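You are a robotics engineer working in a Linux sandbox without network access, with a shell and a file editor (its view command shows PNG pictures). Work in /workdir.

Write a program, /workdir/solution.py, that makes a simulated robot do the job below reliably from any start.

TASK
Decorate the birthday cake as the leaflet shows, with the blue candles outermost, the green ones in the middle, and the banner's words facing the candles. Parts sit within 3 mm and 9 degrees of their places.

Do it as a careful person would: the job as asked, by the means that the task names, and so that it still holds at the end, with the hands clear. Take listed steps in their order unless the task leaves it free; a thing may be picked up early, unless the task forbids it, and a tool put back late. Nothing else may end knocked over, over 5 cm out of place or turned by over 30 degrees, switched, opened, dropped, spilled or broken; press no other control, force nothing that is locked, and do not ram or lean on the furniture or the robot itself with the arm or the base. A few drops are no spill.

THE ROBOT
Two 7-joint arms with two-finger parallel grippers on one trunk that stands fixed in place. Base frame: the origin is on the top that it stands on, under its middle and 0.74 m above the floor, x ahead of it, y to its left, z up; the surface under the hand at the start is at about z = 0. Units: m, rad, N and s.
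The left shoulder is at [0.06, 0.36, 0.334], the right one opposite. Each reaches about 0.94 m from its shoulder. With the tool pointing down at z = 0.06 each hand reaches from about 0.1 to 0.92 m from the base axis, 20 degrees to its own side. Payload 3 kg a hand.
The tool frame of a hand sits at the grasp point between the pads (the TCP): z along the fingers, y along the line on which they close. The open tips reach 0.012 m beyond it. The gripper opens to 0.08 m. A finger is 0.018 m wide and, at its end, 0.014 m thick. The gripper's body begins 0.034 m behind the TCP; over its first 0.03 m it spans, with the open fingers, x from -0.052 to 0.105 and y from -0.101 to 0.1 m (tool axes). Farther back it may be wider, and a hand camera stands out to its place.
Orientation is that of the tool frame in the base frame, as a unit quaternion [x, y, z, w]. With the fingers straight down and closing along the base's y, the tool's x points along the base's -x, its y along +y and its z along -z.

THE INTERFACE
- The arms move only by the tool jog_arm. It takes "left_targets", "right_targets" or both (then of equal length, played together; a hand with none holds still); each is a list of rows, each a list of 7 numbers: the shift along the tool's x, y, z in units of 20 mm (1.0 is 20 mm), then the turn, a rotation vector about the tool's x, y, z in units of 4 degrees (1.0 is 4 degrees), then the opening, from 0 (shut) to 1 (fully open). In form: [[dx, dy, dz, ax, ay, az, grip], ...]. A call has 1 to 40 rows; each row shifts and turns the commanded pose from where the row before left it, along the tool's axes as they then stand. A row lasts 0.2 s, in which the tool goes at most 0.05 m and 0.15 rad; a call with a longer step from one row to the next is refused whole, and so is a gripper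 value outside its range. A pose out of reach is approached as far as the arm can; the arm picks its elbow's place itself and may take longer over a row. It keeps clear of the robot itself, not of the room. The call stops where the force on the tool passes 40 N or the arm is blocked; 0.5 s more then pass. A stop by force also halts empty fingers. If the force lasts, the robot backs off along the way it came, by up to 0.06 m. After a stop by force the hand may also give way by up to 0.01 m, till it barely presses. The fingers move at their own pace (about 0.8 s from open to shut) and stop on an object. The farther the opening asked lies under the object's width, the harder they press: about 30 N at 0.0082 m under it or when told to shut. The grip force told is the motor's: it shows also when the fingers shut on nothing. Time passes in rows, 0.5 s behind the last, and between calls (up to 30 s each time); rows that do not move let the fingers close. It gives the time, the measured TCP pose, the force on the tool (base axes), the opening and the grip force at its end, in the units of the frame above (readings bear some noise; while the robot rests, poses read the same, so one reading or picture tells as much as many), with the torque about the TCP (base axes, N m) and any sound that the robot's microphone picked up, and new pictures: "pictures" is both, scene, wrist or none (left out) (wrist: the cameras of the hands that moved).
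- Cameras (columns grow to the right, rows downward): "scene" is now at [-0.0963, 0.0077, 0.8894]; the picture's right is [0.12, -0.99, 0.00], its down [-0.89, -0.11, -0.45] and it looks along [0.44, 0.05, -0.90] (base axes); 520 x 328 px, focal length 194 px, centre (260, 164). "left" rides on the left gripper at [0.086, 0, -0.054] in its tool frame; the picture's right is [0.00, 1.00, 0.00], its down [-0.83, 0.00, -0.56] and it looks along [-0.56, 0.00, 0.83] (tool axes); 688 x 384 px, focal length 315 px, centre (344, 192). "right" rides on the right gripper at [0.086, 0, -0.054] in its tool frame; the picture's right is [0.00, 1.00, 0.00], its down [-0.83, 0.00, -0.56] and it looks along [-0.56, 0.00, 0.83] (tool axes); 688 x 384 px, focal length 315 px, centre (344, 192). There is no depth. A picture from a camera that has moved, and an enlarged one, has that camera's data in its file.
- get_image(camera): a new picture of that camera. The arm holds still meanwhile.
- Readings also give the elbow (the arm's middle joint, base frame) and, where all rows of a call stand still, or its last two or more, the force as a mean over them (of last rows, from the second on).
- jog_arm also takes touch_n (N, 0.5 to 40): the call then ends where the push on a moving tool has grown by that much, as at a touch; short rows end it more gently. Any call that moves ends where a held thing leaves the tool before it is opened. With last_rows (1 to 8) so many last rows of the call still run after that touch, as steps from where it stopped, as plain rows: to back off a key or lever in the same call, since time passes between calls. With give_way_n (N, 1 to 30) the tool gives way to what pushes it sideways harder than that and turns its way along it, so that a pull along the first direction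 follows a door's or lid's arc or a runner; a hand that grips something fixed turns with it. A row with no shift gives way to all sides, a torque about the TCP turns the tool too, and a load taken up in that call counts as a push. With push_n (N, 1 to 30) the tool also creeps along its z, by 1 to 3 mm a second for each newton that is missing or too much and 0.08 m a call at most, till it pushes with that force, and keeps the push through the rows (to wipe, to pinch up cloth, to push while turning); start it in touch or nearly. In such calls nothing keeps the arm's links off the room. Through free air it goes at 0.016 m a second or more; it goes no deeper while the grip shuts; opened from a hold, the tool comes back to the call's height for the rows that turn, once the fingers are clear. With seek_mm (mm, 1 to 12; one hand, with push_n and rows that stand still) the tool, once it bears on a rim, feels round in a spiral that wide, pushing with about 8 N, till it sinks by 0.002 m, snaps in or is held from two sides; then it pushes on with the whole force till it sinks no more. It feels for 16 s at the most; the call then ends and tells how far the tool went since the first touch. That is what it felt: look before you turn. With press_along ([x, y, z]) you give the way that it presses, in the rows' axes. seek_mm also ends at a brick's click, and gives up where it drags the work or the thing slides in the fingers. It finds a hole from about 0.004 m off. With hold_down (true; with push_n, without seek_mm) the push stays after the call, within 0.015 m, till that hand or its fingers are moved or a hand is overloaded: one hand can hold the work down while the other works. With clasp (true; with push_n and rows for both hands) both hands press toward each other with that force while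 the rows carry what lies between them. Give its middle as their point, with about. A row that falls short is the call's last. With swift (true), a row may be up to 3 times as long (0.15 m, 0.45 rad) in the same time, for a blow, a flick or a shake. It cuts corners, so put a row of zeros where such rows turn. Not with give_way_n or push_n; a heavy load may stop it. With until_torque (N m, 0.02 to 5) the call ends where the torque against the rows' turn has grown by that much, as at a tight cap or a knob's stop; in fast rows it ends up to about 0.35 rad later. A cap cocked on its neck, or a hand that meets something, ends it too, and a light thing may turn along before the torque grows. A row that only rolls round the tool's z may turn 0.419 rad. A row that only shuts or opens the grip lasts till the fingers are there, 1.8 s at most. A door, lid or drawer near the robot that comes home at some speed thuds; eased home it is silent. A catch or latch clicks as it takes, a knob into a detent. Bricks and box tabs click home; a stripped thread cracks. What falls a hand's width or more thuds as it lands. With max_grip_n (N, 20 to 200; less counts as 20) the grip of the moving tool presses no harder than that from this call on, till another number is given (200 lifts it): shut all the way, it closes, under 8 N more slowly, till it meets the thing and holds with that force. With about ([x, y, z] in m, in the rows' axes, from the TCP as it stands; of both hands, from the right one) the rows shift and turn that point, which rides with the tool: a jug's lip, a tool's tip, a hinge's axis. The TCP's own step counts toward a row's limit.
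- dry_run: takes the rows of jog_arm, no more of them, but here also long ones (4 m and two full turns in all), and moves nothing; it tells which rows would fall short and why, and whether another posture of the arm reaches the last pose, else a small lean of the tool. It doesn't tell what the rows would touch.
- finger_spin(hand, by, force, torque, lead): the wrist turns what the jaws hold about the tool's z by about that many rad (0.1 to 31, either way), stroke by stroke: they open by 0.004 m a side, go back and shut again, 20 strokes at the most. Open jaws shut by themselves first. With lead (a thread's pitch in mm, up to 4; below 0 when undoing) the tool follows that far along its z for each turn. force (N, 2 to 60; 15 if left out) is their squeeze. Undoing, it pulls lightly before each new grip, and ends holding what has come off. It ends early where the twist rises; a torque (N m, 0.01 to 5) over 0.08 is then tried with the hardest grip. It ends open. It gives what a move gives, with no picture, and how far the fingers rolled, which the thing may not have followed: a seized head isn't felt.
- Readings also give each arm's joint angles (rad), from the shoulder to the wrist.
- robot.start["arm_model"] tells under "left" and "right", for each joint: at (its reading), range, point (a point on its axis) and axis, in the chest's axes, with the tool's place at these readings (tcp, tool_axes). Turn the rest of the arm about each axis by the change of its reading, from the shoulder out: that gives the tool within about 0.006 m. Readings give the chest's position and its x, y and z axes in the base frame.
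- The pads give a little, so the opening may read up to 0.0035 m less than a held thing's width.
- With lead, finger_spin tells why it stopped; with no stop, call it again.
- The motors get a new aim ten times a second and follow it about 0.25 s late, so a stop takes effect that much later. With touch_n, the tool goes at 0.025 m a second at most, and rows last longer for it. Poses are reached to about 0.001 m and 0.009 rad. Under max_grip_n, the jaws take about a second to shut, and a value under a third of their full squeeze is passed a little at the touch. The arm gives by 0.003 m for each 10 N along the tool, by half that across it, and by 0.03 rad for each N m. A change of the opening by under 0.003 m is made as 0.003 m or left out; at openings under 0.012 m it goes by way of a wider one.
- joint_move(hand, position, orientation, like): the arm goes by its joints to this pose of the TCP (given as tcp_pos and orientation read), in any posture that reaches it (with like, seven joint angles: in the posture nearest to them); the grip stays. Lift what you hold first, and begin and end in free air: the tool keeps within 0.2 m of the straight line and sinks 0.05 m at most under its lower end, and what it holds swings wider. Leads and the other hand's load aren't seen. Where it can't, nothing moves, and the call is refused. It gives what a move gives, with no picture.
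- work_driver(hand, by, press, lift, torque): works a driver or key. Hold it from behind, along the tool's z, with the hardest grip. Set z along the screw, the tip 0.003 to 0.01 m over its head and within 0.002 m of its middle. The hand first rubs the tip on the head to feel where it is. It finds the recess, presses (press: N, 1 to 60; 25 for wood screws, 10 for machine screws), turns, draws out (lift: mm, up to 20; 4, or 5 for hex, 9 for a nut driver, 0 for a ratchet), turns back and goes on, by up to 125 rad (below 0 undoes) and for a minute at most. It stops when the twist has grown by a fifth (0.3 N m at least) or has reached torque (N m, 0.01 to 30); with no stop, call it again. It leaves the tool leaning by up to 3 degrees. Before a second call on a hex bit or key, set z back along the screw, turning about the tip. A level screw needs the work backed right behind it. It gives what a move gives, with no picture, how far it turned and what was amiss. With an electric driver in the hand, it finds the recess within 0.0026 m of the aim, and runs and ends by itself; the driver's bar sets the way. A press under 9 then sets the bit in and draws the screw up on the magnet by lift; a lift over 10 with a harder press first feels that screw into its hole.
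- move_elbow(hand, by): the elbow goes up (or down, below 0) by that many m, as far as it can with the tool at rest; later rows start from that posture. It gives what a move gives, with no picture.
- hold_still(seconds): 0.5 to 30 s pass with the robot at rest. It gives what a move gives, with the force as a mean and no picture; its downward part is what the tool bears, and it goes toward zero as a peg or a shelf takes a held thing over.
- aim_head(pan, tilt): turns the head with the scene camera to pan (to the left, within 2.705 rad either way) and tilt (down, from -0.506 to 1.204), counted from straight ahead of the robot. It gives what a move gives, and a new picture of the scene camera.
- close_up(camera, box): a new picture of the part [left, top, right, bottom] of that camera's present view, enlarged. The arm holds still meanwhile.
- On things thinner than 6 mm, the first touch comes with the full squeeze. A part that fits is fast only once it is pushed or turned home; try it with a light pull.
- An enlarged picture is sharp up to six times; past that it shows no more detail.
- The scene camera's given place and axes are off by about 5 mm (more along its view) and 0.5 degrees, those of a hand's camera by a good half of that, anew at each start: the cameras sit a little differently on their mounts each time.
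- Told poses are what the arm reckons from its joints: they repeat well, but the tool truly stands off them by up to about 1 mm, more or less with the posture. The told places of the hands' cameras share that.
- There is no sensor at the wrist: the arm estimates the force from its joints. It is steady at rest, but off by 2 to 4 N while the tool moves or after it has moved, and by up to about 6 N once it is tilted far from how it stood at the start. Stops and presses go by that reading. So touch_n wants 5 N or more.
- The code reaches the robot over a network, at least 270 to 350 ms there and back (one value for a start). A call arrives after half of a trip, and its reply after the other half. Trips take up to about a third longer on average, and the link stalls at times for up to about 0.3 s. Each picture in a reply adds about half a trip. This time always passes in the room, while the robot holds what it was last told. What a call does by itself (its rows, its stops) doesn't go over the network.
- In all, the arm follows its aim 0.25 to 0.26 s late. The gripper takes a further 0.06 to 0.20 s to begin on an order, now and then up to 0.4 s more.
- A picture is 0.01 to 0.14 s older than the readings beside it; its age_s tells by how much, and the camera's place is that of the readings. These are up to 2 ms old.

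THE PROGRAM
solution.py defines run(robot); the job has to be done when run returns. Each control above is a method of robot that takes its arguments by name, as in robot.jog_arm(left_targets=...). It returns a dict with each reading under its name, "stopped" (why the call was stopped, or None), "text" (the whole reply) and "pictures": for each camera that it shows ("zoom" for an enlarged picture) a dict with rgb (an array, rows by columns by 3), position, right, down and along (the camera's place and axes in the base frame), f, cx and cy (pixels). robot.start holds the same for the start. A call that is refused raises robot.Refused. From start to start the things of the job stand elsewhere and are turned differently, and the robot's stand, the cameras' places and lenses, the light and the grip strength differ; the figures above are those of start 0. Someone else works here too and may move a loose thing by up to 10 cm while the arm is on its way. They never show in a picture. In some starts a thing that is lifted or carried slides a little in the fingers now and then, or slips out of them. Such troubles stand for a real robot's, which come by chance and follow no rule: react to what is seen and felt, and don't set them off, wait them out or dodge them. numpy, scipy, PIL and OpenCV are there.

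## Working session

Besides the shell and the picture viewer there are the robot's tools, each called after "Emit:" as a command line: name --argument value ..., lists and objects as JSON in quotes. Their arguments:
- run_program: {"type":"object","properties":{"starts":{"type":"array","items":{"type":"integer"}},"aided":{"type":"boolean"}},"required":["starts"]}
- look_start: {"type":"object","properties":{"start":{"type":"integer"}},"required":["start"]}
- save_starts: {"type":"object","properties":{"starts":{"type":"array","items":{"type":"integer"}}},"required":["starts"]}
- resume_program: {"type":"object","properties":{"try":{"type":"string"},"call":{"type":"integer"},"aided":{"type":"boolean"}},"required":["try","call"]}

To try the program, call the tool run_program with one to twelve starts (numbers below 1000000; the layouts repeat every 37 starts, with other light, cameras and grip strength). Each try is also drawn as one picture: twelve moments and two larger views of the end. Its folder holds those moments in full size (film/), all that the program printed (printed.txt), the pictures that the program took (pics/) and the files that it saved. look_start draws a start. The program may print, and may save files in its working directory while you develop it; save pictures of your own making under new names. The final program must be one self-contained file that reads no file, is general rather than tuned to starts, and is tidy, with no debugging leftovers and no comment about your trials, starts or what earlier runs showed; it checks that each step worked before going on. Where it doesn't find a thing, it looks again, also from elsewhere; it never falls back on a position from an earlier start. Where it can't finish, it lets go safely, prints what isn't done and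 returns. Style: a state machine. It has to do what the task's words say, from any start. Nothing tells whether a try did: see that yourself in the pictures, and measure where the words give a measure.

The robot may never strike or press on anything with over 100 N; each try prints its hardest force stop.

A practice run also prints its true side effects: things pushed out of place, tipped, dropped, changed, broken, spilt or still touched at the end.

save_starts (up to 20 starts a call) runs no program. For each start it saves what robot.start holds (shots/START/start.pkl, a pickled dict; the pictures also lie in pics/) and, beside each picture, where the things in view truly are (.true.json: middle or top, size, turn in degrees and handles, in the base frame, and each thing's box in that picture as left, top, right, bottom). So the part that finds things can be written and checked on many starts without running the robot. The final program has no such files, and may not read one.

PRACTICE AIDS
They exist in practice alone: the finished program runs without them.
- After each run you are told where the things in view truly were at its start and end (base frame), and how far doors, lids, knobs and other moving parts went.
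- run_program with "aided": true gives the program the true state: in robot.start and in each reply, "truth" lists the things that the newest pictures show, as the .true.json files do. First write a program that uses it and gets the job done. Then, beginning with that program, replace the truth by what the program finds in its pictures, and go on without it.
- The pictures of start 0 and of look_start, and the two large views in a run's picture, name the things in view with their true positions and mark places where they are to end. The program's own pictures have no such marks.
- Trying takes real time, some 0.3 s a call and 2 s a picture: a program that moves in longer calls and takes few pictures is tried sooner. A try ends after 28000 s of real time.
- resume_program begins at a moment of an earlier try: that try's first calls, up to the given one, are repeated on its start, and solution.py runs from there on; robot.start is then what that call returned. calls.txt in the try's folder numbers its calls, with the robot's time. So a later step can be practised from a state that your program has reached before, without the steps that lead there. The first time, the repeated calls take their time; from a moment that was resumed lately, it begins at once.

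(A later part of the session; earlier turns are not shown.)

View /workdir/v/a.png

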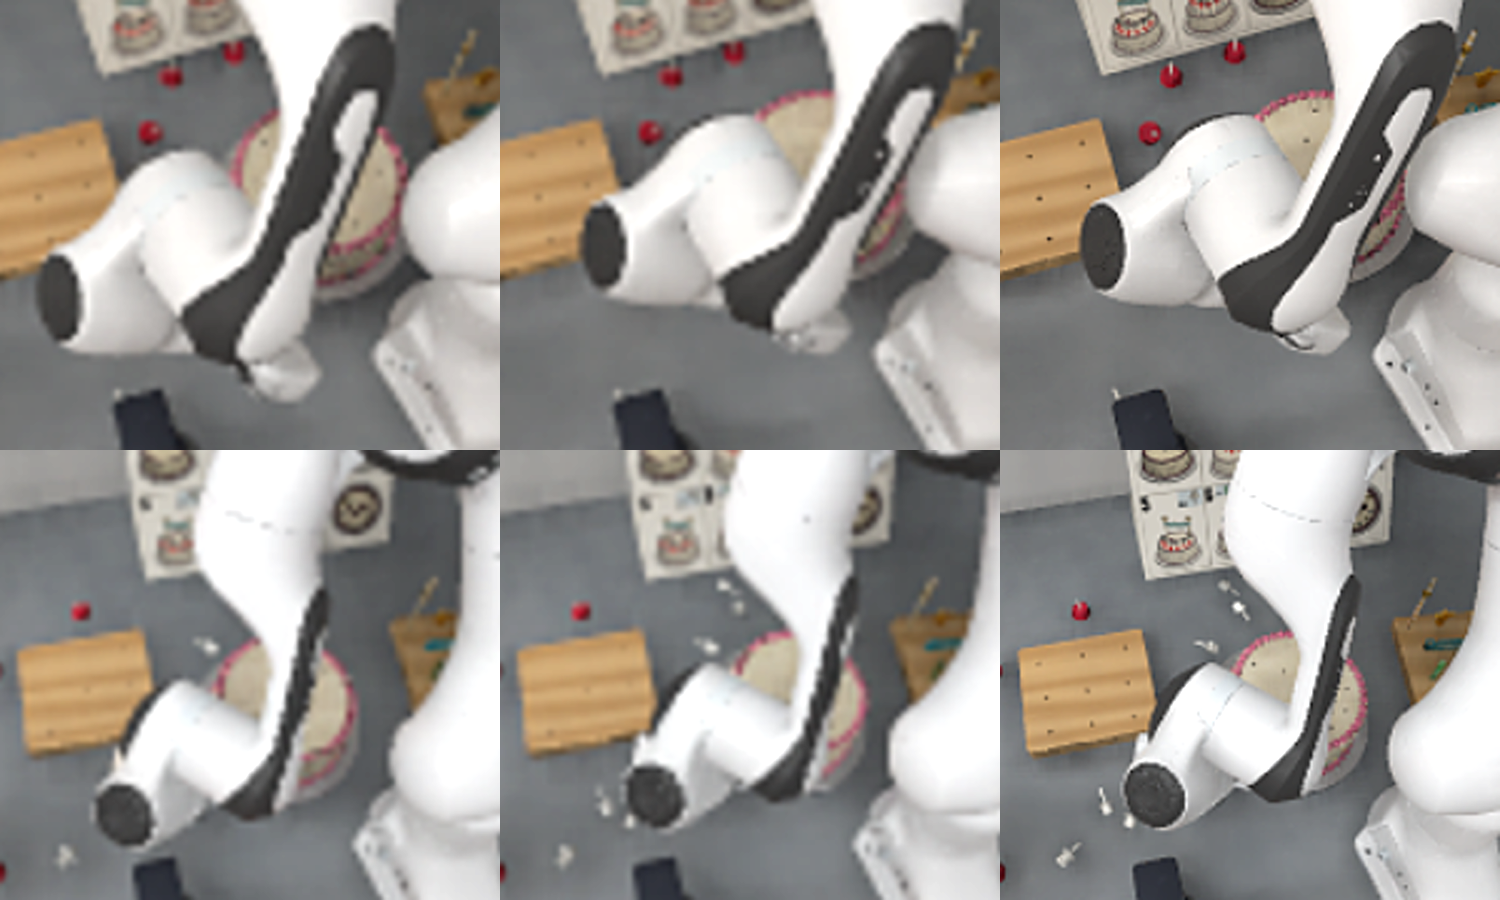

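```bash
cd /workdir; wc -l src/*.py; ls runs | tail -30; cat dev/mk.sh; cat dev/hooks.py
```

```text
   146 src/a_geom.py
   107 src/b_arm.py
   284 src/c_space.py
   233 src/d_body.py
   328 src/e_fit.py
   152 src/f_kit.py
   366 src/g_table.py
   224 src/h_plan.py
   221 src/i_crew.py
   582 src/j_job.py
  2643 total
017_start18
017_start2
017_start3
017_start4
017_start5
017_start6
017_start8
017_start9
018_start37
018_start38
018_start39
018_start41
018_start42
018_start43
018_start44
018_start47
018_start49
018_start51
018_start52
018_start53
019_start115
019_start123
019_start41
019_start49
019_start78
019_start86
020_start39
020_start41
020_start42
020_start49
#!/bin/bash
# usage: mk.sh 'dict(parts=2)'
cd /workdir; { cat src/*.py; echo; cat dev/hooks.py; echo "DEV=${1:-dict()}"; } > solution.py; python -m py_compile solution.py


# ======================= DEV HOOKS
import pickle,time,os,sys,traceback,io
np.set_printoptions(suppress=True,linewidth=170,precision=1)
LOG=open('log.txt','w',buffering=1); _print=print; T0=time.time()
LAST=['']; QLOG=open('q.txt','w',buffering=1)
def print(*a):
    LOG.write(' '.join(map(str,a))+'\n')
    if not str(a[0]).startswith('!!'): LAST[0]=str(a[0])
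class Spy:
    def __init__(s,robot): s.r=robot; s.start=robot.start; s.Refused=robot.Refused; s.truth=robot.start.get('truth',[]); s.calls=DEV.get('call',0); s.time=0; s.pics=0
    def __getattr__(s,name):
        f=getattr(s.r,name)
        def call(**k):
            try: r=f(**k)
            except s.Refused as e:
                print('    REFUSED',name,e,np.round(k.get('like',[]),3).tolist(),'from',{h:q.round(3).tolist() for h,q in JOB[0].crew.q.items()}); raise
            s.calls+=1; s.truth=r.get('truth',s.truth); s.time=r.get('time',s.time); s.pics+=len(r.get('pictures') or {})
            for t in r.get('truth',[]):
                if t['name'] in ('birthday cake','cake','candle stand','rose stand') or 'cake' in t['name'] or 'stand' in t['name']:
                    c=np.array(t['centre']); o=s.__dict__.setdefault('big',{}).setdefault(t['name'],(c,t['yaw']))
                    if norm(c-o[0])>.0015: print(f"    MOVED [{s.calls}] {t['name']} {o[0]/MM} {o[1]} -> {c/MM} {t['yaw']}"); s.big[t['name']]=(c,t['yaw'])
            if name=='jog_arm':
                h='left' if 'left_targets' in k else 'right'; rows=np.array(k[h+'_targets'])
                print(f"    [{s.calls}] jog {h} n={len(rows)} d={rows[:,:3].sum(0)*20} g={rows[-1,6]*80:.1f} open={r[h+'_opening']*1e3:.1f} F={np.array(r[h+'_contact_force'])}",r['stopped'] or '')
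            elif name=='joint_move':
                h=k['hand']; print(f"    [{s.calls}] move {h} {np.array(k['position'])*1e3} dq={np.abs(np.array(r[h+'_joint angles'])-k['like']).max():.2f} open={r[h+'_opening']*1e3:.1f}",r['stopped'] or '')
            if name in('jog_arm','joint_move'): QLOG.write(f"{s.calls} {name} {h} {list(r['left_joint angles'])} {list(r['right_joint angles'])} {k.get('like')}\n")
            snd=[l for l in r.get('text','').split('\n') if 'sound' in l.lower() or 'heard' in l.lower()]
            if snd and 'none' not in snd[0].lower(): print('    SOUND',snd)
            return r
        return call
JOB=[0]; NFIT=[0]; QUIET=[0]
def _overlay(shape,fit,views,tag):
    ims=[]
    for v,sh in zip(views,fit.shifts):
        im=np.clip(v.rgb[:,:,::-1]*(130/max(v.rgb.mean(),60)),0,255).astype(np.uint8).copy()
        o=shape.outline(fit.pose,v)
        for u,w in v.project(fit.pose.to_world(o.points))+sh: cv2.circle(im,(int(u*8),int(w*8)),9,(0,255,0),-1,cv2.LINE_AA,3)
        ims.append(cv2.resize(im,(688,384)))
    NFIT[0]+=1; os.makedirs('fits',exist_ok=True)
    im=np.hstack(ims[:3]); cv2.putText(im,f'{NFIT[0]} {tag} {np.round(fit.support,2).tolist()}',(4,18),0,.6,(0,255,255),2)
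    cv2.imwrite(f'fits/{NFIT[0]:03d}.jpg',im,[1,70])
    return NFIT[0]
def _name(shape): return next((k.name for k in (ROSE,HOLDER,POST,CANDLE,STAR,BANNER) if k.shape is shape),'board' if shape in (STAND_SHAPE,BOARD_SHAPE) else 'pads' if shape is OPEN_PADS else 'hole')
def _report(shape,pose,fit,views,tag):
    n=_overlay(shape,fit,views,tag)
    d=(fit.pose.at(*shape.middle)-pose.at(*shape.middle))/MM
    print(f"  fit#{n} {tag} {_name(shape)} q={fit.quality:.2f} sup={np.round(fit.support,2).tolist()} seen={np.round(fit.seen).astype(int).tolist()} strain={fit.strain:.1f} d={d} rot={fit.pose.gap_to(pose)[1]/DEG:.1f} at={fit.pose.at(*shape.middle)/MM} tilt={angle_between(fit.pose.z,UP)/DEG:.1f}")
_fit=fit_pose
def fit_pose(shape,pose,freedom,views,rng,count=1200):
    fit=_fit(shape,pose,freedom,views,rng,count)
    if not QUIET[0]: _report(shape,pose,fit,views,sys._getframe(1).f_code.co_name)
    return fit
_best=best_fits
def best_fits(shape,*a,**k):
    QUIET[0]+=1; fits=_best(shape,*a,**k); QUIET[0]-=1
    if not QUIET[0]: _report(shape,fits[0].pose,fits[0],a[1],sys._getframe(1).f_code.co_name)
    return fits
_loose=Table.fit_loose
def _fl(s,kind,spot,views,rivals=()):
    QUIET[0]+=1; fit=_loose(s,kind,spot,views,rivals); QUIET[0]-=1; _report(kind.shape,fit.pose,fit,views,'fit_loose'); return fit
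Table.fit_loose=_fl
_m=Pattern.matches
def _ma(s,*a,**k):
    r=_m(s,*a,**k)
    if sys._getframe(1).f_code.co_name=='has_moved': print(f'  stay {s.colour} {len(s.on)} {r[0][1]:.2f}')
    return r
Pattern.matches=_ma
class _P(pickle.Pickler):
    def persistent_id(s,o): return s.names.get(id(o))
def _consts(): return {k:v for k,v in globals().items() if isinstance(v,(Kind,Shape)) and k.isupper()}
def _save(job,path):
    with open(path,'wb') as f:
        p=_P(f); p.names={id(v):k for k,v in _consts().items()}; p.names[id(job.crew.robot)]='robot'
        p.names.update({id(v):'class '+k for k,v in globals().items() if isinstance(v,type) and v.__module__==__name__})
        p.dump(job)
def _load(path,robot):
    u=type('U',(pickle.Unpickler,),dict(persistent_load=lambda s,k: robot if k=='robot' else globals()[k.split()[-1]]))(open(path,'rb'))
    j=u.load()
    for k in ('drags','alarms','reviews','strokes','passes','shoves'): j.__dict__.setdefault(k,0)
    j.__dict__.setdefault('gauge',None)
    for p in j.table.parts:
        for v in p.views: v.__dict__.setdefault('offset',np.zeros(3))
    return j
View.__getstate__=lambda s:{k:v for k,v in s.__dict__.items() if k not in('tensor','edge_distance','logs','colour_numbers')}
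def run(robot):
    robot=Spy(robot); troubles=[]
    if DEV.get('state'):
        job=_load(DEV['state'],robot); job.crew.read(robot.start); state=getattr(job,DEV.get('enter','choose'))
    else: job=Job(robot); state=job.prepare
    JOB[0]=job; os.makedirs('states',exist_ok=True)
    if 'setup' in DEV: DEV['setup'](job)
    try:
        while state:
            name=state.__name__; t=time.process_time()
            if name in DEV.get('save',('choose',)):
                os.makedirs('states',exist_ok=True); _save(job,f'states/{robot.calls:04d}_{name}.pkl')
            print(f"== {name} call={robot.calls} t={robot.time:.0f} real={time.time()-T0:.0f} cpu={time.process_time():.0f} pics={robot.pics} seat={job.seat}")
            if name=='approach' or name=='align':
                r=job.reach; print(f"  reach {r.hand} w={r.hold.width/MM:.0f} lean={angle_between(r.hold.tool.z,-UP)/DEG:.0f} cost={r.cost:.1f} at={r.tool.p/MM} z={r.tool.z.round(2).tolist()}")
            if name in DEV.get('before',{}): DEV['before'][name](job)
            state=job.step(state)
            if state==job.recover or name=='start_over':
                print('!! TROUBLE'); _save(job,f'states/{robot.calls:04d}_trouble.pkl'); troubles.append(f'{robot.calls}:{LAST[0]}')
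                if len(troubles)>=DEV.get('troubles',99): break
            if name=='check' and job.seat.part:
                c=job.seat.part.middle; near=[t for t in robot.truth if norm(np.array(t['centre'])-c)<.02]
                print('  truth',[(t['name'],(np.array(t['centre'])/MM).round().tolist(),t['tilt'],t['yaw']) for t in near],'mine',c/MM)
            if sum(s.part is not None for s in job.table.seats)>=DEV.get('parts',99): break
    except Exception:
        print(traceback.format_exc()); _print(traceback.format_exc()[-700:])
    _print('done',sum(s.part is not None for s in job.table.seats),f't={robot.time:.0f} real={time.time()-T0:.0f} cpu={time.process_time():.0f}',troubles)
def _stop(job): raise SystemError('stop')
```

```bash
cd /workdir; cat src/j_job.py
```

```text
# ---------------------------------------------------------------- the state machine

OVERHEAD = np.array([[0, 1, 0], [1, 0, 0], [0, 0, -1.0]])  # a camera that looks straight down
MOST_SURVEYS = 5
MOST_FAILURES = 14
MOST_DRAGS = 40
MOST_REVIEWS = 3
MOST_STROKES = 24
MOST_SHOVES = 4


class Job:
    """Each state does one step, checks it, and returns the next state."""

    def __init__(self, robot):
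        self.rng = np.random.default_rng(0)
        self.table = Table(self.rng)
        self.crew = Crew(robot, self.table, self.rng)
        self.seat = self.part = self.reach = self.onward = self.gauge = self.drop = self.hunt = None
        self.choice = []  # the parts that would do for the seat
        self.ignored = []  # the parts that the fingers may touch
        self.calibrated = set()
        self.surveys = self.plans = self.passes = self.drags = self.strokes = self.alarms = self.reviews = 0
        self.shoves = 0

    def work(self):
        state = self.prepare
        while state:
            state = self.step(state)

    def step(self, state):
        try:
            return state()
        except Lost as loss:
            print(loss)
            self.forget(loss.part)
        except Trouble as trouble:
            print(trouble)
        return self.recover

    def forget(self, part):
        """The part has to be found anew."""
        self.table.parts.remove(part)
        self.hunt = Search(self.table, part.middle)

    # ------------------------------------------------------------ looking round

    def prepare(self):
        for hand in HANDS:
            self.crew.jog(hand, self.crew.aim[hand].shifted(max(0.44 - self.crew.aim[hand].p[2], 0) * UP))
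        return self.survey

    def overhead_view(self, hand, y):
        crew, count = self.crew, 200
        spots = (0.33, y, 0.57) + self.rng.normal(size=(count, 3)) * 0.012 * min(self.surveys, 4)
        spin = self.rng.normal(size=(count, 3)) * DEG * (2, 3, 3) - 4 * DEG * EY
        tools = Pose(spots, rotation(spin) @ OVERHEAD) @ CAMERA_MOUNT.inverse()
        found = postures(crew.fixed_space(), hand, [tools], crew.opening[hand], 0.0, crew.q[hand], least=0.02, most=1)
        if not found:
            raise Trouble("there is no view from above")
        crew.travel(hand, found[0].q)
        if hand not in self.calibrated and not crew.holds_part(hand):
            crew.jog(hand, opening=FULL_OPENING)
            if calibrate_camera(crew, hand, self.rng):
                self.calibrated.add(hand)
        view = crew.shoot(hand)
        view.cast = crew.cast[hand] = np.median(view.chroma, axis=(0, 1))
        view.screens = []
        return view

    def survey(self):
        """Finds the cake, the stands, the leaflets and the loose parts."""
        table, crew = self.table, self.crew
        self.surveys += 1
        views = [self.overhead_view("right", -0.4), self.overhead_view("left", 0.0)]
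        centre = table.find_cake(views)
        if centre is None:
            raise Trouble("the cake is not to be seen")
        top = crew.shoot("left" if centre[1] > -0.2 else "right", centre + CAKE_TOP * UP + 0.09 * heading(circle(12)))
        top.screens, top.doubt = [], 0.5 * MM
        if not table.fit_cake(centre, [top]):
            raise Trouble("the holes in the cake are not to be made out")
        views.append(self.overhead_view("left", 0.36))
        table.find_boards(views)
        table.find_leaflets(views)
        if not (table.stand and table.leaflets):
            raise Trouble("the candle stand or the leaflet is not to be seen")
        if not self.hunt:
            table.find_walls(views)
            table.find_clutter(views)
            table.read_candle_colours(crew.shoot("right", table.stand.corners, 0.02).without(*table.parts))
            self.hunt = Search(table, min([*table.boards, table.cake], key=lambda t: t.shape is not BOARD_SHAPE).pose.p)
        self.gather("left", views[-1])
        return self.carry if crew.load else self.make_room

    def make_room(self):
        """Pushes the cake away from a shoulder, if no hand would get at some seat where it stands."""
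        table = self.table
        seats = [seat for seat in table.seats if seat.kind is HOLDER and not seat.part]
        cramped = [seat for seat in seats if self.shoves < MOST_SHOVES and not is_in_reach(table, seat)]
        if cramped:
            spot = table.cake.pose.at(*MM * np.mean([seat.spot for seat in cramped], axis=0), 0)
            away = min((spot - base.pose.p for base in ARM_BASES), key=norm)
            if self.push_cake(lambda shifts: norm(away + shifts) - norm(away)):
                return self.survey
        return self.choose

    def push_cake(self, merit):
        """Pushes at the edge of the cake's board with shut fingers. Tells whether it found a way to."""
        crew, table = self.crew, self.table
        without_cake = copy(table)
        without_cake.cake = Thing(CAKE_SHAPE, Pose(-UP))
        space = without_cake.space([part for part in table.parts if part.base is not table.stand])
        space = replace(space, drums=space.drums + BASE_ROOMS)
        found = [shove(table, space, hand, merit, crew.q[hand], self.rng) for hand in HANDS]
        if not any(found):
            return False
        _, hand, stations, (_, start, end, *way_out), shift = min(filter(None, found))
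        print("push", hand, shift / MM, start.p / MM, start.z.round(2).tolist())
        self.shoves += 1
        crew.jog(hand, opening=0.0)
        crew.travel(hand, stations)
        crew.steer(hand, start.shifted(0.015 * UP), speed=0.08)
        crew.steer(hand, start, speed=0.02)
        for share in (0.3, 0.5, 1):
            crew.jog(hand, crew.aim[hand].shifted(share * (end.p - crew.aim[hand].p)), speed=0.012)
        crew.steer(hand, *way_out, speed=0.06)
        table.parts, self.hunt = [part for part in table.parts if part.base], None
        return True

    def gather(self, hand, view):
        """Takes a closer look at whatever might be a missing part, and notes those that are."""
        table = self.table
        for kind, colour in table.missing():
            for spot in sorted(table.stray_spots(view, colour), key=lambda spot: norm(spot - self.hunt.middle))[:10]:
                if (kind, colour) not in table.missing():
                    break
                close = self.crew.shoot(hand, [spot], 0.012 + 1.2 * kind.shape.radius)
                fit = table.fit_loose(kind, spot, [close])
                part = Part(kind.shape, fit.pose, kind, colour, views=[close])
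                is_new = all(norm(part.middle - known.middle) > 0.009 for known in table.parts)
                if is_new and fit.quality > SURE_FIT and colour_share(part, colour, close) > 0.25:
                    table.parts.append(part)
        view.screens = table.screens()
        self.hunt.note(view)

    def search(self):
        """Looks for missing parts at places that no view has shown yet."""
        crew, points = self.crew, self.hunt.next_points()
        if points is None:
            self.hunt = Search(self.table, self.hunt.middle)
            raise Trouble("a part is not to be found")
        hand = crew.look_at(points, crew.eyes_round(points.mean(0), (0.3, 0.5), (50, 90)))
        self.gather(hand, crew.shoot(hand))
        return self.carry if crew.load else self.choose

    # ------------------------------------------------------------ fetching a part

    def choose(self):
        """Takes the next seat in the leaflet's order."""
        table = self.table
        open_seats = [seat for seat in table.seats if not seat.part and seat.failures < MOST_FAILURES
                      and all(under.part for under in seat.on)]
        if not open_seats:
            return self.review
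        self.seat, self.plans, self.passes = open_seats[0], 0, 0
        spare = table.spare_parts(self.seat.kind, self.seat.colour)
        if not spare or (table.missing() and self.hunt.looks < 3):
            return self.search
        self.choice = [part for part in spare if table.is_on_cake(part)] or spare
        sticks = [part for kind in STICKS for part in table.parts if part.kind is kind and part.base is table.stand]
        if all(part.is_stuck for part in self.choice) and sticks and self.strokes < MOST_STROKES:
            self.strokes += 1
            self.choice = [min(sticks, key=lambda part: part.failures)]
            self.seat = table.home_of(self.choice[0])
        self.onward = onward_costs(table, self.crew.fixed_space(self.choice), self.seat)
        return self.plan

    def best_reach(self, part, ignored, onward=None):
        """The best way for either hand to take the part, or None. Without onward costs a pinch will do."""
        space, holds, found = self.crew.fixed_space(ignored), part.kind.holds, []
        costs = [hold.cost + self.rng.uniform(0, 0.7) * part.failures for hold in holds]
        for hand, near in self.crew.q.items():
            if onward:
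                found += reaches(space, hand, part.pose @ part.kind.spins, holds, costs + onward[hand], near, 1)
            else:
                found += pinches(space, hand, part, near, self.rng)
        return min(found, key=lambda reach: reach.cost, default=None)

    def plan(self):
        """Chooses the part, the hand and the hold. If no part offers a firm hold, one is to be dragged."""
        self.plans += 1
        choice = sorted(self.choice, key=lambda part: (part.failures, part is not self.part))
        loose = [part for part in choice if not part.base]
        ways = [(part, [part], self.onward) for part in choice if part.base or part.failures % 4 < 3]
        if self.drags < MOST_DRAGS:
            ways += [(part, [part, *nudged], None) for nudged in ([], self.table.loose_parts) for part in loose]
        for self.part, self.ignored, onward in ways if self.plans < 6 else ():
            self.reach = self.best_reach(self.part, self.ignored, onward)
            if self.reach:
                return self.approach
        for part in loose:
            part.is_stuck = True
        raise Trouble(f"no hand gets at the {self.seat.kind.name}")

    def approach(self):
        """Comes to the part in two steps, measuring it anew before each."""
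        part, reach, crew, table = self.part, self.reach, self.crew, self.table
        hand, relative = reach.hand, part.pose.inverse() @ reach.tool
        crew.travel(hand, reach.q)
        crew.jog(hand, opening=reach.hold.opening)
        wide = crew.shoot(hand)
        for thing in (table.cake, table.stand, *table.boards):
            if norm(thing.pose.p - part.pose.p) < 0.19 and thing.shape is not RACK_SHAPE:
                if self.alarms < 2 and table.has_moved(thing, wide):
                    return self.start_over
                if thing is not table.cake:
                    table.refit_board(thing, [wide])
        views = []
        for station in (1, 2):
            view = crew.shoot(hand, part.corners)
            if view.outline_length(part) > LEAST_OUTLINE:
                views.append(view)
                self.measure_part(views)
            if part.colour != self.seat.colour:
                return self.choose
            tool = part.pose @ relative
            distance, angle = tool.gap_to(reach.tool)
            gap = sweep_clearance(crew.fixed_space(self.ignored), stations_of(join([tool]))[1:3], reach.hold.opening)[0]
            if distance > 0.012 or angle > 15 * DEG or gap < -0.5 * MM:
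                part.views += views[-1:]
                return self.plan
            if station == 1:
                crew.steer(hand, stations_of(tool)[1])
        self.grip(hand, tool, reach.hold)
        width = reach.hold.width if reach.hold.firm else crew.opening[hand]
        crew.load = Load(hand, part, Hold(part.pose.inverse() @ crew.tool[hand], width, 0.0))
        if not reach.hold.firm:
            return self.drag
        axis = part.pose.z if part.base else UP
        part.base, part.views = None, []
        crew.steer(hand, crew.tool[hand].shifted(0.025 * axis), crew.tool[hand].shifted(LIFT * UP), speed=0.06)
        return self.carry

    def measure_part(self, views):
        """Finds the part again, where it stands or lies."""
        part, kind = self.part, self.part.kind
        views = [view.without(part) for view in views]
        if part.base:
            spin = 25 * DEG if kind is STAR else None
            freedom = part_freedom(kind, part.pose, 2 * MM, 0.5 * MM, 1.5 * DEG, spin, part.pose.p)
        else:
            part.pose = self.table.grounded(part.shape, part.pose, (part.views + views)[-2:][0])
            freedom = self.table.loose_freedom(kind, part.pose, 2.5 * MM, 5 * DEG)
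        earlier = [view.without(part) for view in part.views[-2:]]
        fit = fit_pose(part.shape, part.pose, freedom, views + earlier, self.rng, 2000)
        if not part.base and (min(fit.support[:len(views)]) < 0.8 or kind.oddness(fit.pose) > 3):
            fit = self.table.fit_loose(kind, part.pose.at(*part.shape.centroid), views + earlier, [fit])
        if fit.support[len(views) - 1] < 0.4:
            if part.base and part.failures < 3:
                raise Trouble(f"the {kind.name} is not to be made out")
            raise Lost(part, "is no longer there")
        part.pose = fit.pose
        if kind is CANDLE:
            part.colour = max(CANDLE_SPOTS.values(), key=lambda colour: colour_share(part, colour, views[0]))

    def grip(self, hand, tool, hold):
        """Goes in to the tool pose and shuts the fingers; backs out again if that fails."""
        crew, start = self.crew, self.crew.tool[hand]
        crew.steer(hand, tool, speed=0.025, touch_n=BUMP_FORCE)
        if norm(crew.tool[hand].p - tool.p) < 5 * MM:
            crew.jog(hand, opening=0, max_grip_n=GRIP_FORCE)
            if max(hold.firm * hold.width - 5 * MM, MM) < crew.opening[hand] < hold.width + 3.5 * MM:
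                return
        found = crew.opening[hand]
        crew.jog(hand, opening=max(hold.opening, found + 0.006))
        crew.steer(hand, start, speed=0.08)
        self.part.views = self.part.views[-1:]
        raise Trouble(f"the {hand} hand did not get hold of the {self.part.kind.name}")

    def drag(self):
        """Drags the nipped part to a place where there is room to take it."""
        crew, table, hand, count = self.crew, self.table, self.reach.hand, 1500
        tool, space, opening = crew.tool[hand], crew.fixed_space(self.ignored), self.reach.hold.opening
        shifts = self.rng.uniform(0.03, 0.18, (count, 1)) * heading(self.rng.uniform(-np.pi, np.pi, count))
        yaws, rises = self.rng.normal(size=count) * 0.4, self.rng.choice([3 * MM, 0.04, LIFT], (count, 1))
        path = [Pose(tool.p + share * shifts + rises * UP, turn(UP, share * yaws) @ tool.R)
                for share in (0, 0.15, 0.3, 0.5, 0.75, 1)]
        spots = self.part.middle + shifts
        spots[:, 2] = table.ground(spots)
        end = Pose((tool.p + shifts) + (spots[:, 2:] - table.ground(self.part.middle[None])) * UP, path[-1].R)
< truncated lines 294-296 >
...low=space.low - UP).distance((tools @ crew.load.hold.tool.inverse()).at(*self.part.shape.middle))
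            cost += 100 * np.maximum(self.part.shape.radius - gap, 0)
        cost[(spots[:, 0] < 0.18) | (end.p[:, 2] > path[-1].p[:, 2])] = np.inf
        stations, space = [*path[1:], end, end.shifted(LIFT * UP)], crew.space_beside(OTHER[hand], space=space)
        for posture in postures(space, hand, stations, opening, cost, crew.q[hand], most=1):
            crew.steer(hand, *(tools[posture.index] for tools in (*path, end.shifted(MM * UP))), speed=0.025,
                       touch_n=BUMP_FORCE)
        self.drags += 1
        return self.let_go(opening)

    def let_go(self, opening):
        """Leaves the held part on the table, and looks how it has come to lie."""
        crew = self.crew
        hand, part, crew.load = crew.load.hand, crew.carried(), None
        self.forget(part)
        crew.jog(hand, opening=opening)
        crew.steer(hand, crew.tool[hand].shifted(LIFT * UP), speed=0.08)
        self.gather(hand, crew.shoot(hand))
        return self.choose

    def stuck_part(self):
        """A loose part that no fingers get at, or None."""
        others = [part for part in self.table.loose_parts if part is not self.part]
        for part in others:
            if part.is_stuck is None:
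                part.is_stuck = not self.best_reach(part, others)
            if part.is_stuck:
                return part
        return None

    def rake(self):
        """Sweeps a part out of its corner with the stick that is in the hand."""
        crew, part, hand = self.crew, self.stuck_part(), self.crew.load.hand
        self.strokes += 1
        stroke = rake_stroke(self.table, crew.fixed_space([part]), hand, crew.load, part, self.rng)
        if not stroke:
            self.strokes += 3
            return self.hand_over
        stations, sweep = stroke
        crew.travel(hand, stations)
        crew.steer(hand, *sweep, speed=0.025, touch_n=BUMP_FORCE)
        self.forget(part)
        crew.steer(hand, crew.tool[hand].shifted(0.035 * UP), speed=0.1)
        self.gather(hand, crew.shoot(hand))
        return self.carry

    def measure_held(self, views):
        """Finds how the part sits in the fingers."""
        crew, part = self.crew, self.crew.carried()
        tool, views = crew.tool[crew.load.hand], [view.without(part) for view in views]
        wobble = (5 if part.kind is ROSE else 2) * DEG
        for slide in (1, 4):
            freedom = Freedom(tool.at(0, 0, PAD_MIDDLE), 1.5 * MM * tool.R.T * [[slide], [0.7], [slide]],
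                              [wobble * tool.x, 4 * DEG * slide * tool.y, wobble * tool.z])
            fit = fit_pose(part.shape, part.pose, freedom, views, self.rng, 1200 * slide)
            if fit.quality > (SURE_FIT if slide == 1 else 0.4):
                crew.note_grasp(fit.pose)
                return fit
        crew.jog(crew.load.hand)
        raise Trouble(f"the {part.kind.name} is not to be made out in the fingers")

    def carry(self):
        """Decides whether this hand seats the part or passes it on, or first rakes with it."""
        crew, table, kind = self.crew, self.table, self.part.kind
        hand = crew.load.hand
        view = crew.shoot(hand, crew.carried().corners)
        if view.outline_length(self.part) > LEAST_OUTLINE:
            self.measure_held([view])
        if kind in STICKS and self.strokes < MOST_STROKES:
            if table.missing() and self.hunt.looks < 3:
                return self.search
            if self.stuck_part():
                return self.rake
        whims = self.rng.uniform(0, 0.5, (kind.turns, 1)) * self.seat.failures
        for self.drop in kind.drop + self.seat.sink * np.array([0, 0.1, 0.2]):
            found = seat_reaches(table, crew.fixed_space(), hand, self.seat, [crew.load.hold], self.drop, whims)
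            if found and found[0].cost < self.onward[OTHER[hand]].min() + PASS_COST + 1.5:
                self.reach = found[0]
                return self.align
        return self.hand_over

    def hand_over(self):
        """Passes the part to the other hand."""
        crew, part = self.crew, self.part
        self.passes += 1
        if self.passes % 5 == 0:
            raise Trouble(f"no hand finds a hold that brings the {part.kind.name} to its seat")
        giver, taker = crew.load.hand, OTHER[crew.load.hand]
        for give, take in pass_plans(crew.fixed_space(), giver, crew.load.hold, part, self.onward[taker], self.rng):
            crew.jog(taker, opening=take.hold.opening)
            crew.travel(giver, give.q)
            if crew.try_travel(taker, take.q[0]):
                break
        else:
            raise Trouble(f"the {part.kind.name} cannot be passed on")
        relative = (give.tool @ give.hold.tool.inverse()).inverse() @ take.tool
        for station in (1, 2):
            views = [crew.shoot(hand, crew.carried().corners) for hand in (taker, giver)]
            views[0].doubt, views[1].doubt = 0.3 * MM, 1.2 * MM
            self.measure_held(views)
            tool = part.pose @ relative
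            if hand_gaps(crew.tool[giver].inverse() @ join([tool]), take.hold.opening, give.hold.opening)[0] < 0:
                raise Trouble(f"the {part.kind.name} has slid in the fingers")
            if station == 1:
                crew.steer(taker, pass_stations(tool)[1], speed=0.1)
        self.grip(taker, tool, take.hold)
        crew.load = Load(taker, part, Hold(part.pose.inverse() @ crew.tool[taker], take.hold.width, 0.0))
        crew.jog(giver, opening=give.hold.opening)
        crew.steer(giver, crew.tool[giver].shifted(-STANDOFF * crew.tool[giver].z), speed=0.08)
        return self.carry

    # ------------------------------------------------------------ seating it

    def sight(self, least_spread):
        """Measures the held part against its seat; the free hand goes on till both are seen from enough sides."""
        gauge, part = self.gauge, self.crew.carried()
        lower_end = part.pose.to_world(part.shape.corners[part.shape.corners[:, 2] < 0.07])
        points = np.concatenate([lower_end, gauge.mouths, gauge.mouths - (0.02 if self.seat.on else 0) * UP])
        views = [gauge.view(self.reach.hand, points)]
        for place in range(4):
            if place:
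                gauge.move_observer(self.tool_for(self.seat.sink + HOVER), part, [view.pose.p for view in views[1:]])
            views.append(gauge.view(gauge.observer, points))
            shown = gauge.register(views)
            if shown.any(1).all() and gauge.spread(views, shown & self.measure_held(views).borne_out(15)) >= least_spread:
                return
        raise Trouble(f"the seat of {self.seat} is not to be made out")

    def tool_for(self, height):
        """The tool pose at which the held part stands so high above its seat, lined up with it."""
        part, seat = self.crew.carried(), self.table.seat_pose(self.seat, self.gauge.marks)
        if part.kind.is_round:
            axes = swing(part.pose.z, seat.z) @ part.pose.R
        else:
            turned = seat @ part.kind.spins
            axes = turned.R[turned.gap_to(part.pose)[1].argmin()]
        return Pose(seat.p + height * seat.z, axes) @ self.crew.load.hold.tool

    def align(self):
        """Lines the part up just above its seat."""
        crew, table, part, hand = self.crew, self.table, self.part, self.reach.hand
        gauge = self.gauge = Gauge(crew, self.seat, self.reach)
        crew.travel(hand, self.reach.q[::-1])
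        hover = self.tool_for(self.seat.sink + HOVER)
        gauge.move_observer(hover, part, [hover.at(*CAMERA_MOUNT.p)])
        if self.alarms < 2 and any(table.has_moved(table.base_of(self.seat), crew.shoot(hand)) for hand in HANDS):
            return self.start_over
        for attempt in range(5):
            self.sight(0.5 if attempt else 0.0)
            tool = self.tool_for(self.seat.sink + HOVER)
            miss = (tool @ crew.load.hold.tool.inverse()).p - part.pose.p
            if attempt and norm(miss) < 2.5 * MM and tool.gap_to(crew.tool[hand])[1] < 3 * DEG:
                return self.insert
            if crew.steer(hand, *([] if attempt else [tool.shifted(0.015 * UP)]), tool, speed=0.08):
                break
        raise Trouble(f"the {part.kind.name} does not come to rest over its seat")

    def insert(self):
        """Lowers the part gently, and lets go just short of the end."""
        crew, kind, sink, hand = self.crew, self.part.kind, self.seat.sink, self.reach.hand
        for _ in range(3):
            tool = self.tool_for(sink + 2.5 * MM)
            if norm((tool.p - crew.tool[hand].p)[:2]) > 0.25 * MM:
                crew.steer(hand, tool, speed=0.02)
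        above, inside, home = (self.tool_for(height) for height in (sink + 0.02, sink - 4 * MM, self.drop))
        crew.steer(hand, inside, speed=0.005, touch_n=TOUCH_FORCE)
        for _ in range(3):
            if crew.tool[hand].p[2] < inside.p[2] + 2.5 * MM and crew.tool[hand].p[2] > home.p[2] + 1.5 * MM:
                crew.steer(hand, home, speed=0.012, touch_n=TOUCH_FORCE)
        short = crew.tool[hand].p[2] - home.p[2]
        if short > 0.45 * (sink - self.drop):
            crew.steer(hand, above, speed=0.04)
            raise Trouble(f"the {kind.name} does not go in")
        part, opening, crew.load = crew.carried(), crew.load.hold.opening, None
        part.pose, part.base = part.pose.shifted(-(short + self.drop) * UP), self.table.base_of(self.seat)
        crew.jog(hand, opening=opening)
        crew.steer(hand, stations_of(crew.tool[hand])[1], speed=0.08)
        return self.check

    def fit_seated(self, part, views):
        mouth = part.pose.at(0, 0, part.kind.mouth + part.kind.sink)
        freedom = part_freedom(part.kind, part.pose, 0.7 * MM, 3 * MM, 2.5 * DEG, 5 * DEG, mouth)
        return fit_pose(part.shape, part.pose, freedom, [view.without(part) for view in views], self.rng, 2500)

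    def check(self):
        """Makes sure that the part stands in its seat."""
        part, gauge, hand = self.part, self.gauge, self.reach.hand
        points = part.corners[part.corners[:, 2] > part.base.corners[:, 2].max()]
        views = [gauge.view(hand, points)]
        for place in range(3):
            if place:
                gauge.move_observer(self.crew.tool[hand], part, [view.pose.p for view in views[1:]])
            views.append(gauge.view(gauge.observer, points))
            fit = self.fit_seated(part, views)
            if fit.borne_out().sum() > (place < 2):
                break
        else:
            raise Lost(part, "has not stayed in its seat")
        part.pose, seat = fit.pose, self.table.seat_pose(self.seat, gauge.marks)
        if (fit.pose.p - seat.p) @ seat.z > 3.3 * MM or angle_between(fit.pose.z, UP) > 8 * DEG:
            raise Trouble(f"{self.seat} has not gone home")
        self.seat.part, self.alarms = part, 0
        print(f"{self.seat} is in place")
        return self.choose

    def review(self):
        """Looks the cake over. A part that two views do not show where they should has to be found anew."""
        crew, table = self.crew, self.table
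        self.reviews += 1
        misses = {seat: 0 for seat in table.seats if seat.part and self.reviews <= MOST_REVIEWS}
        earlier = [table.cake.middle]
        while misses and len(earlier) < 6:
            parts = [seat.part for seat in misses]
            points = np.array([part.pose.at(0, 0, 0.8 * part.shape.corners[:, 2].max()) for part in parts])
            eyes = crew.eyes_round(points.mean(0), (0.27, 0.4), (25, 55))
            cost = 4 * np.exp(-(norm(eyes[:, None] - np.array(earlier)) / 0.2) ** 2).sum(1)
            stacked = [seat.part for seat in table.seats if any(under in misses for under in seat.on)]
            hand = crew.look_at(points, eyes, cost, parts + stacked)
            view = crew.shoot(hand, np.concatenate([part.corners for part in parts]))
            earlier.append(view.pose.p)
            view.doubt = 1.5 * MM
            for seat in list(misses):
                fit = self.fit_seated(seat.part, [view])
                misses[seat] += fit.seen[0] > LEAST_OUTLINE
                if fit.borne_out().all():
                    del misses[seat]
        gone = [seat for seat in misses if misses[seat] > 1]
        for seat in gone:
            print(f"{seat} has left its seat")
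            self.forget(seat.part)
            seat.part = None
        return self.choose if gone else self.finish

    # ------------------------------------------------------------ trouble, and the end

    def start_over(self):
        print("something has been moved")
        self.alarms += 1
        return self.survey

    def recover(self):
        """Tries again, now and then with a fresh look at the table or a fresh grip."""
        if not self.seat:
            return self.survey if self.surveys < MOST_SURVEYS else self.finish
        self.seat.failures += 1
        if self.part:
            self.part.failures += 1
        if self.seat.failures > MOST_FAILURES + 2:
            return self.finish
        if self.crew.load and (self.seat.failures >= MOST_FAILURES or self.seat.failures % 4 == 0):
            return self.put_down
        if self.seat.failures % 4 == 3:
            return self.survey
        return self.carry if self.crew.load else self.choose

    def put_down(self):
        """Lays the held part on a free place of the table."""
        crew, count = self.crew, 600
        hand, opening, space = crew.load.hand, crew.load.hold.opening, crew.fixed_space()
        balls = crew.load_balls(hand)
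        spin = rotation(self.rng.normal(size=(count, 3)) * (0.4, 0.4, 2))
        tools = Pose(self.rng.uniform((0.2, -0.4, 0), (0.6, 0.4, 0), (count, 3)), spin @ TOOL_DOWN)
        lowest = tools.to_world(balls[:, :3])[..., 2].min(-1)
        tools = tools.shifted((3 * MM - lowest)[:, None] * UP)
        room = replace(space, low=space.low - UP).hand_clearance(tools, opening, balls)
        cost = np.where(room > 0.025, 30 * tools.p[:, 2] + cramping(space, tools.p * (1, 1, 0)), np.inf)
        found = postures(space, hand, [tools.shifted(LIFT * UP), tools], opening, cost, crew.q[hand], most=1)
        if not found:
            raise Trouble("there is no free place on the table")
        crew.travel(hand, found[0].q)
        crew.steer(hand, tools[found[0].index], speed=0.025, touch_n=BUMP_FORCE)
        return self.let_go(opening)

    def finish(self):
        """Lets go of what is held, takes the hands clear and tells what is not done."""
        for _ in range(3):
            if self.crew.load:
                self.step(self.put_down)
        for hand in HANDS:
            self.step(partial(self.crew.make_way, hand))
        for seat in self.table.seats:
            if not seat.part:
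                print(f"not done: {seat}")


def run(robot):
    Job(robot).work()
```

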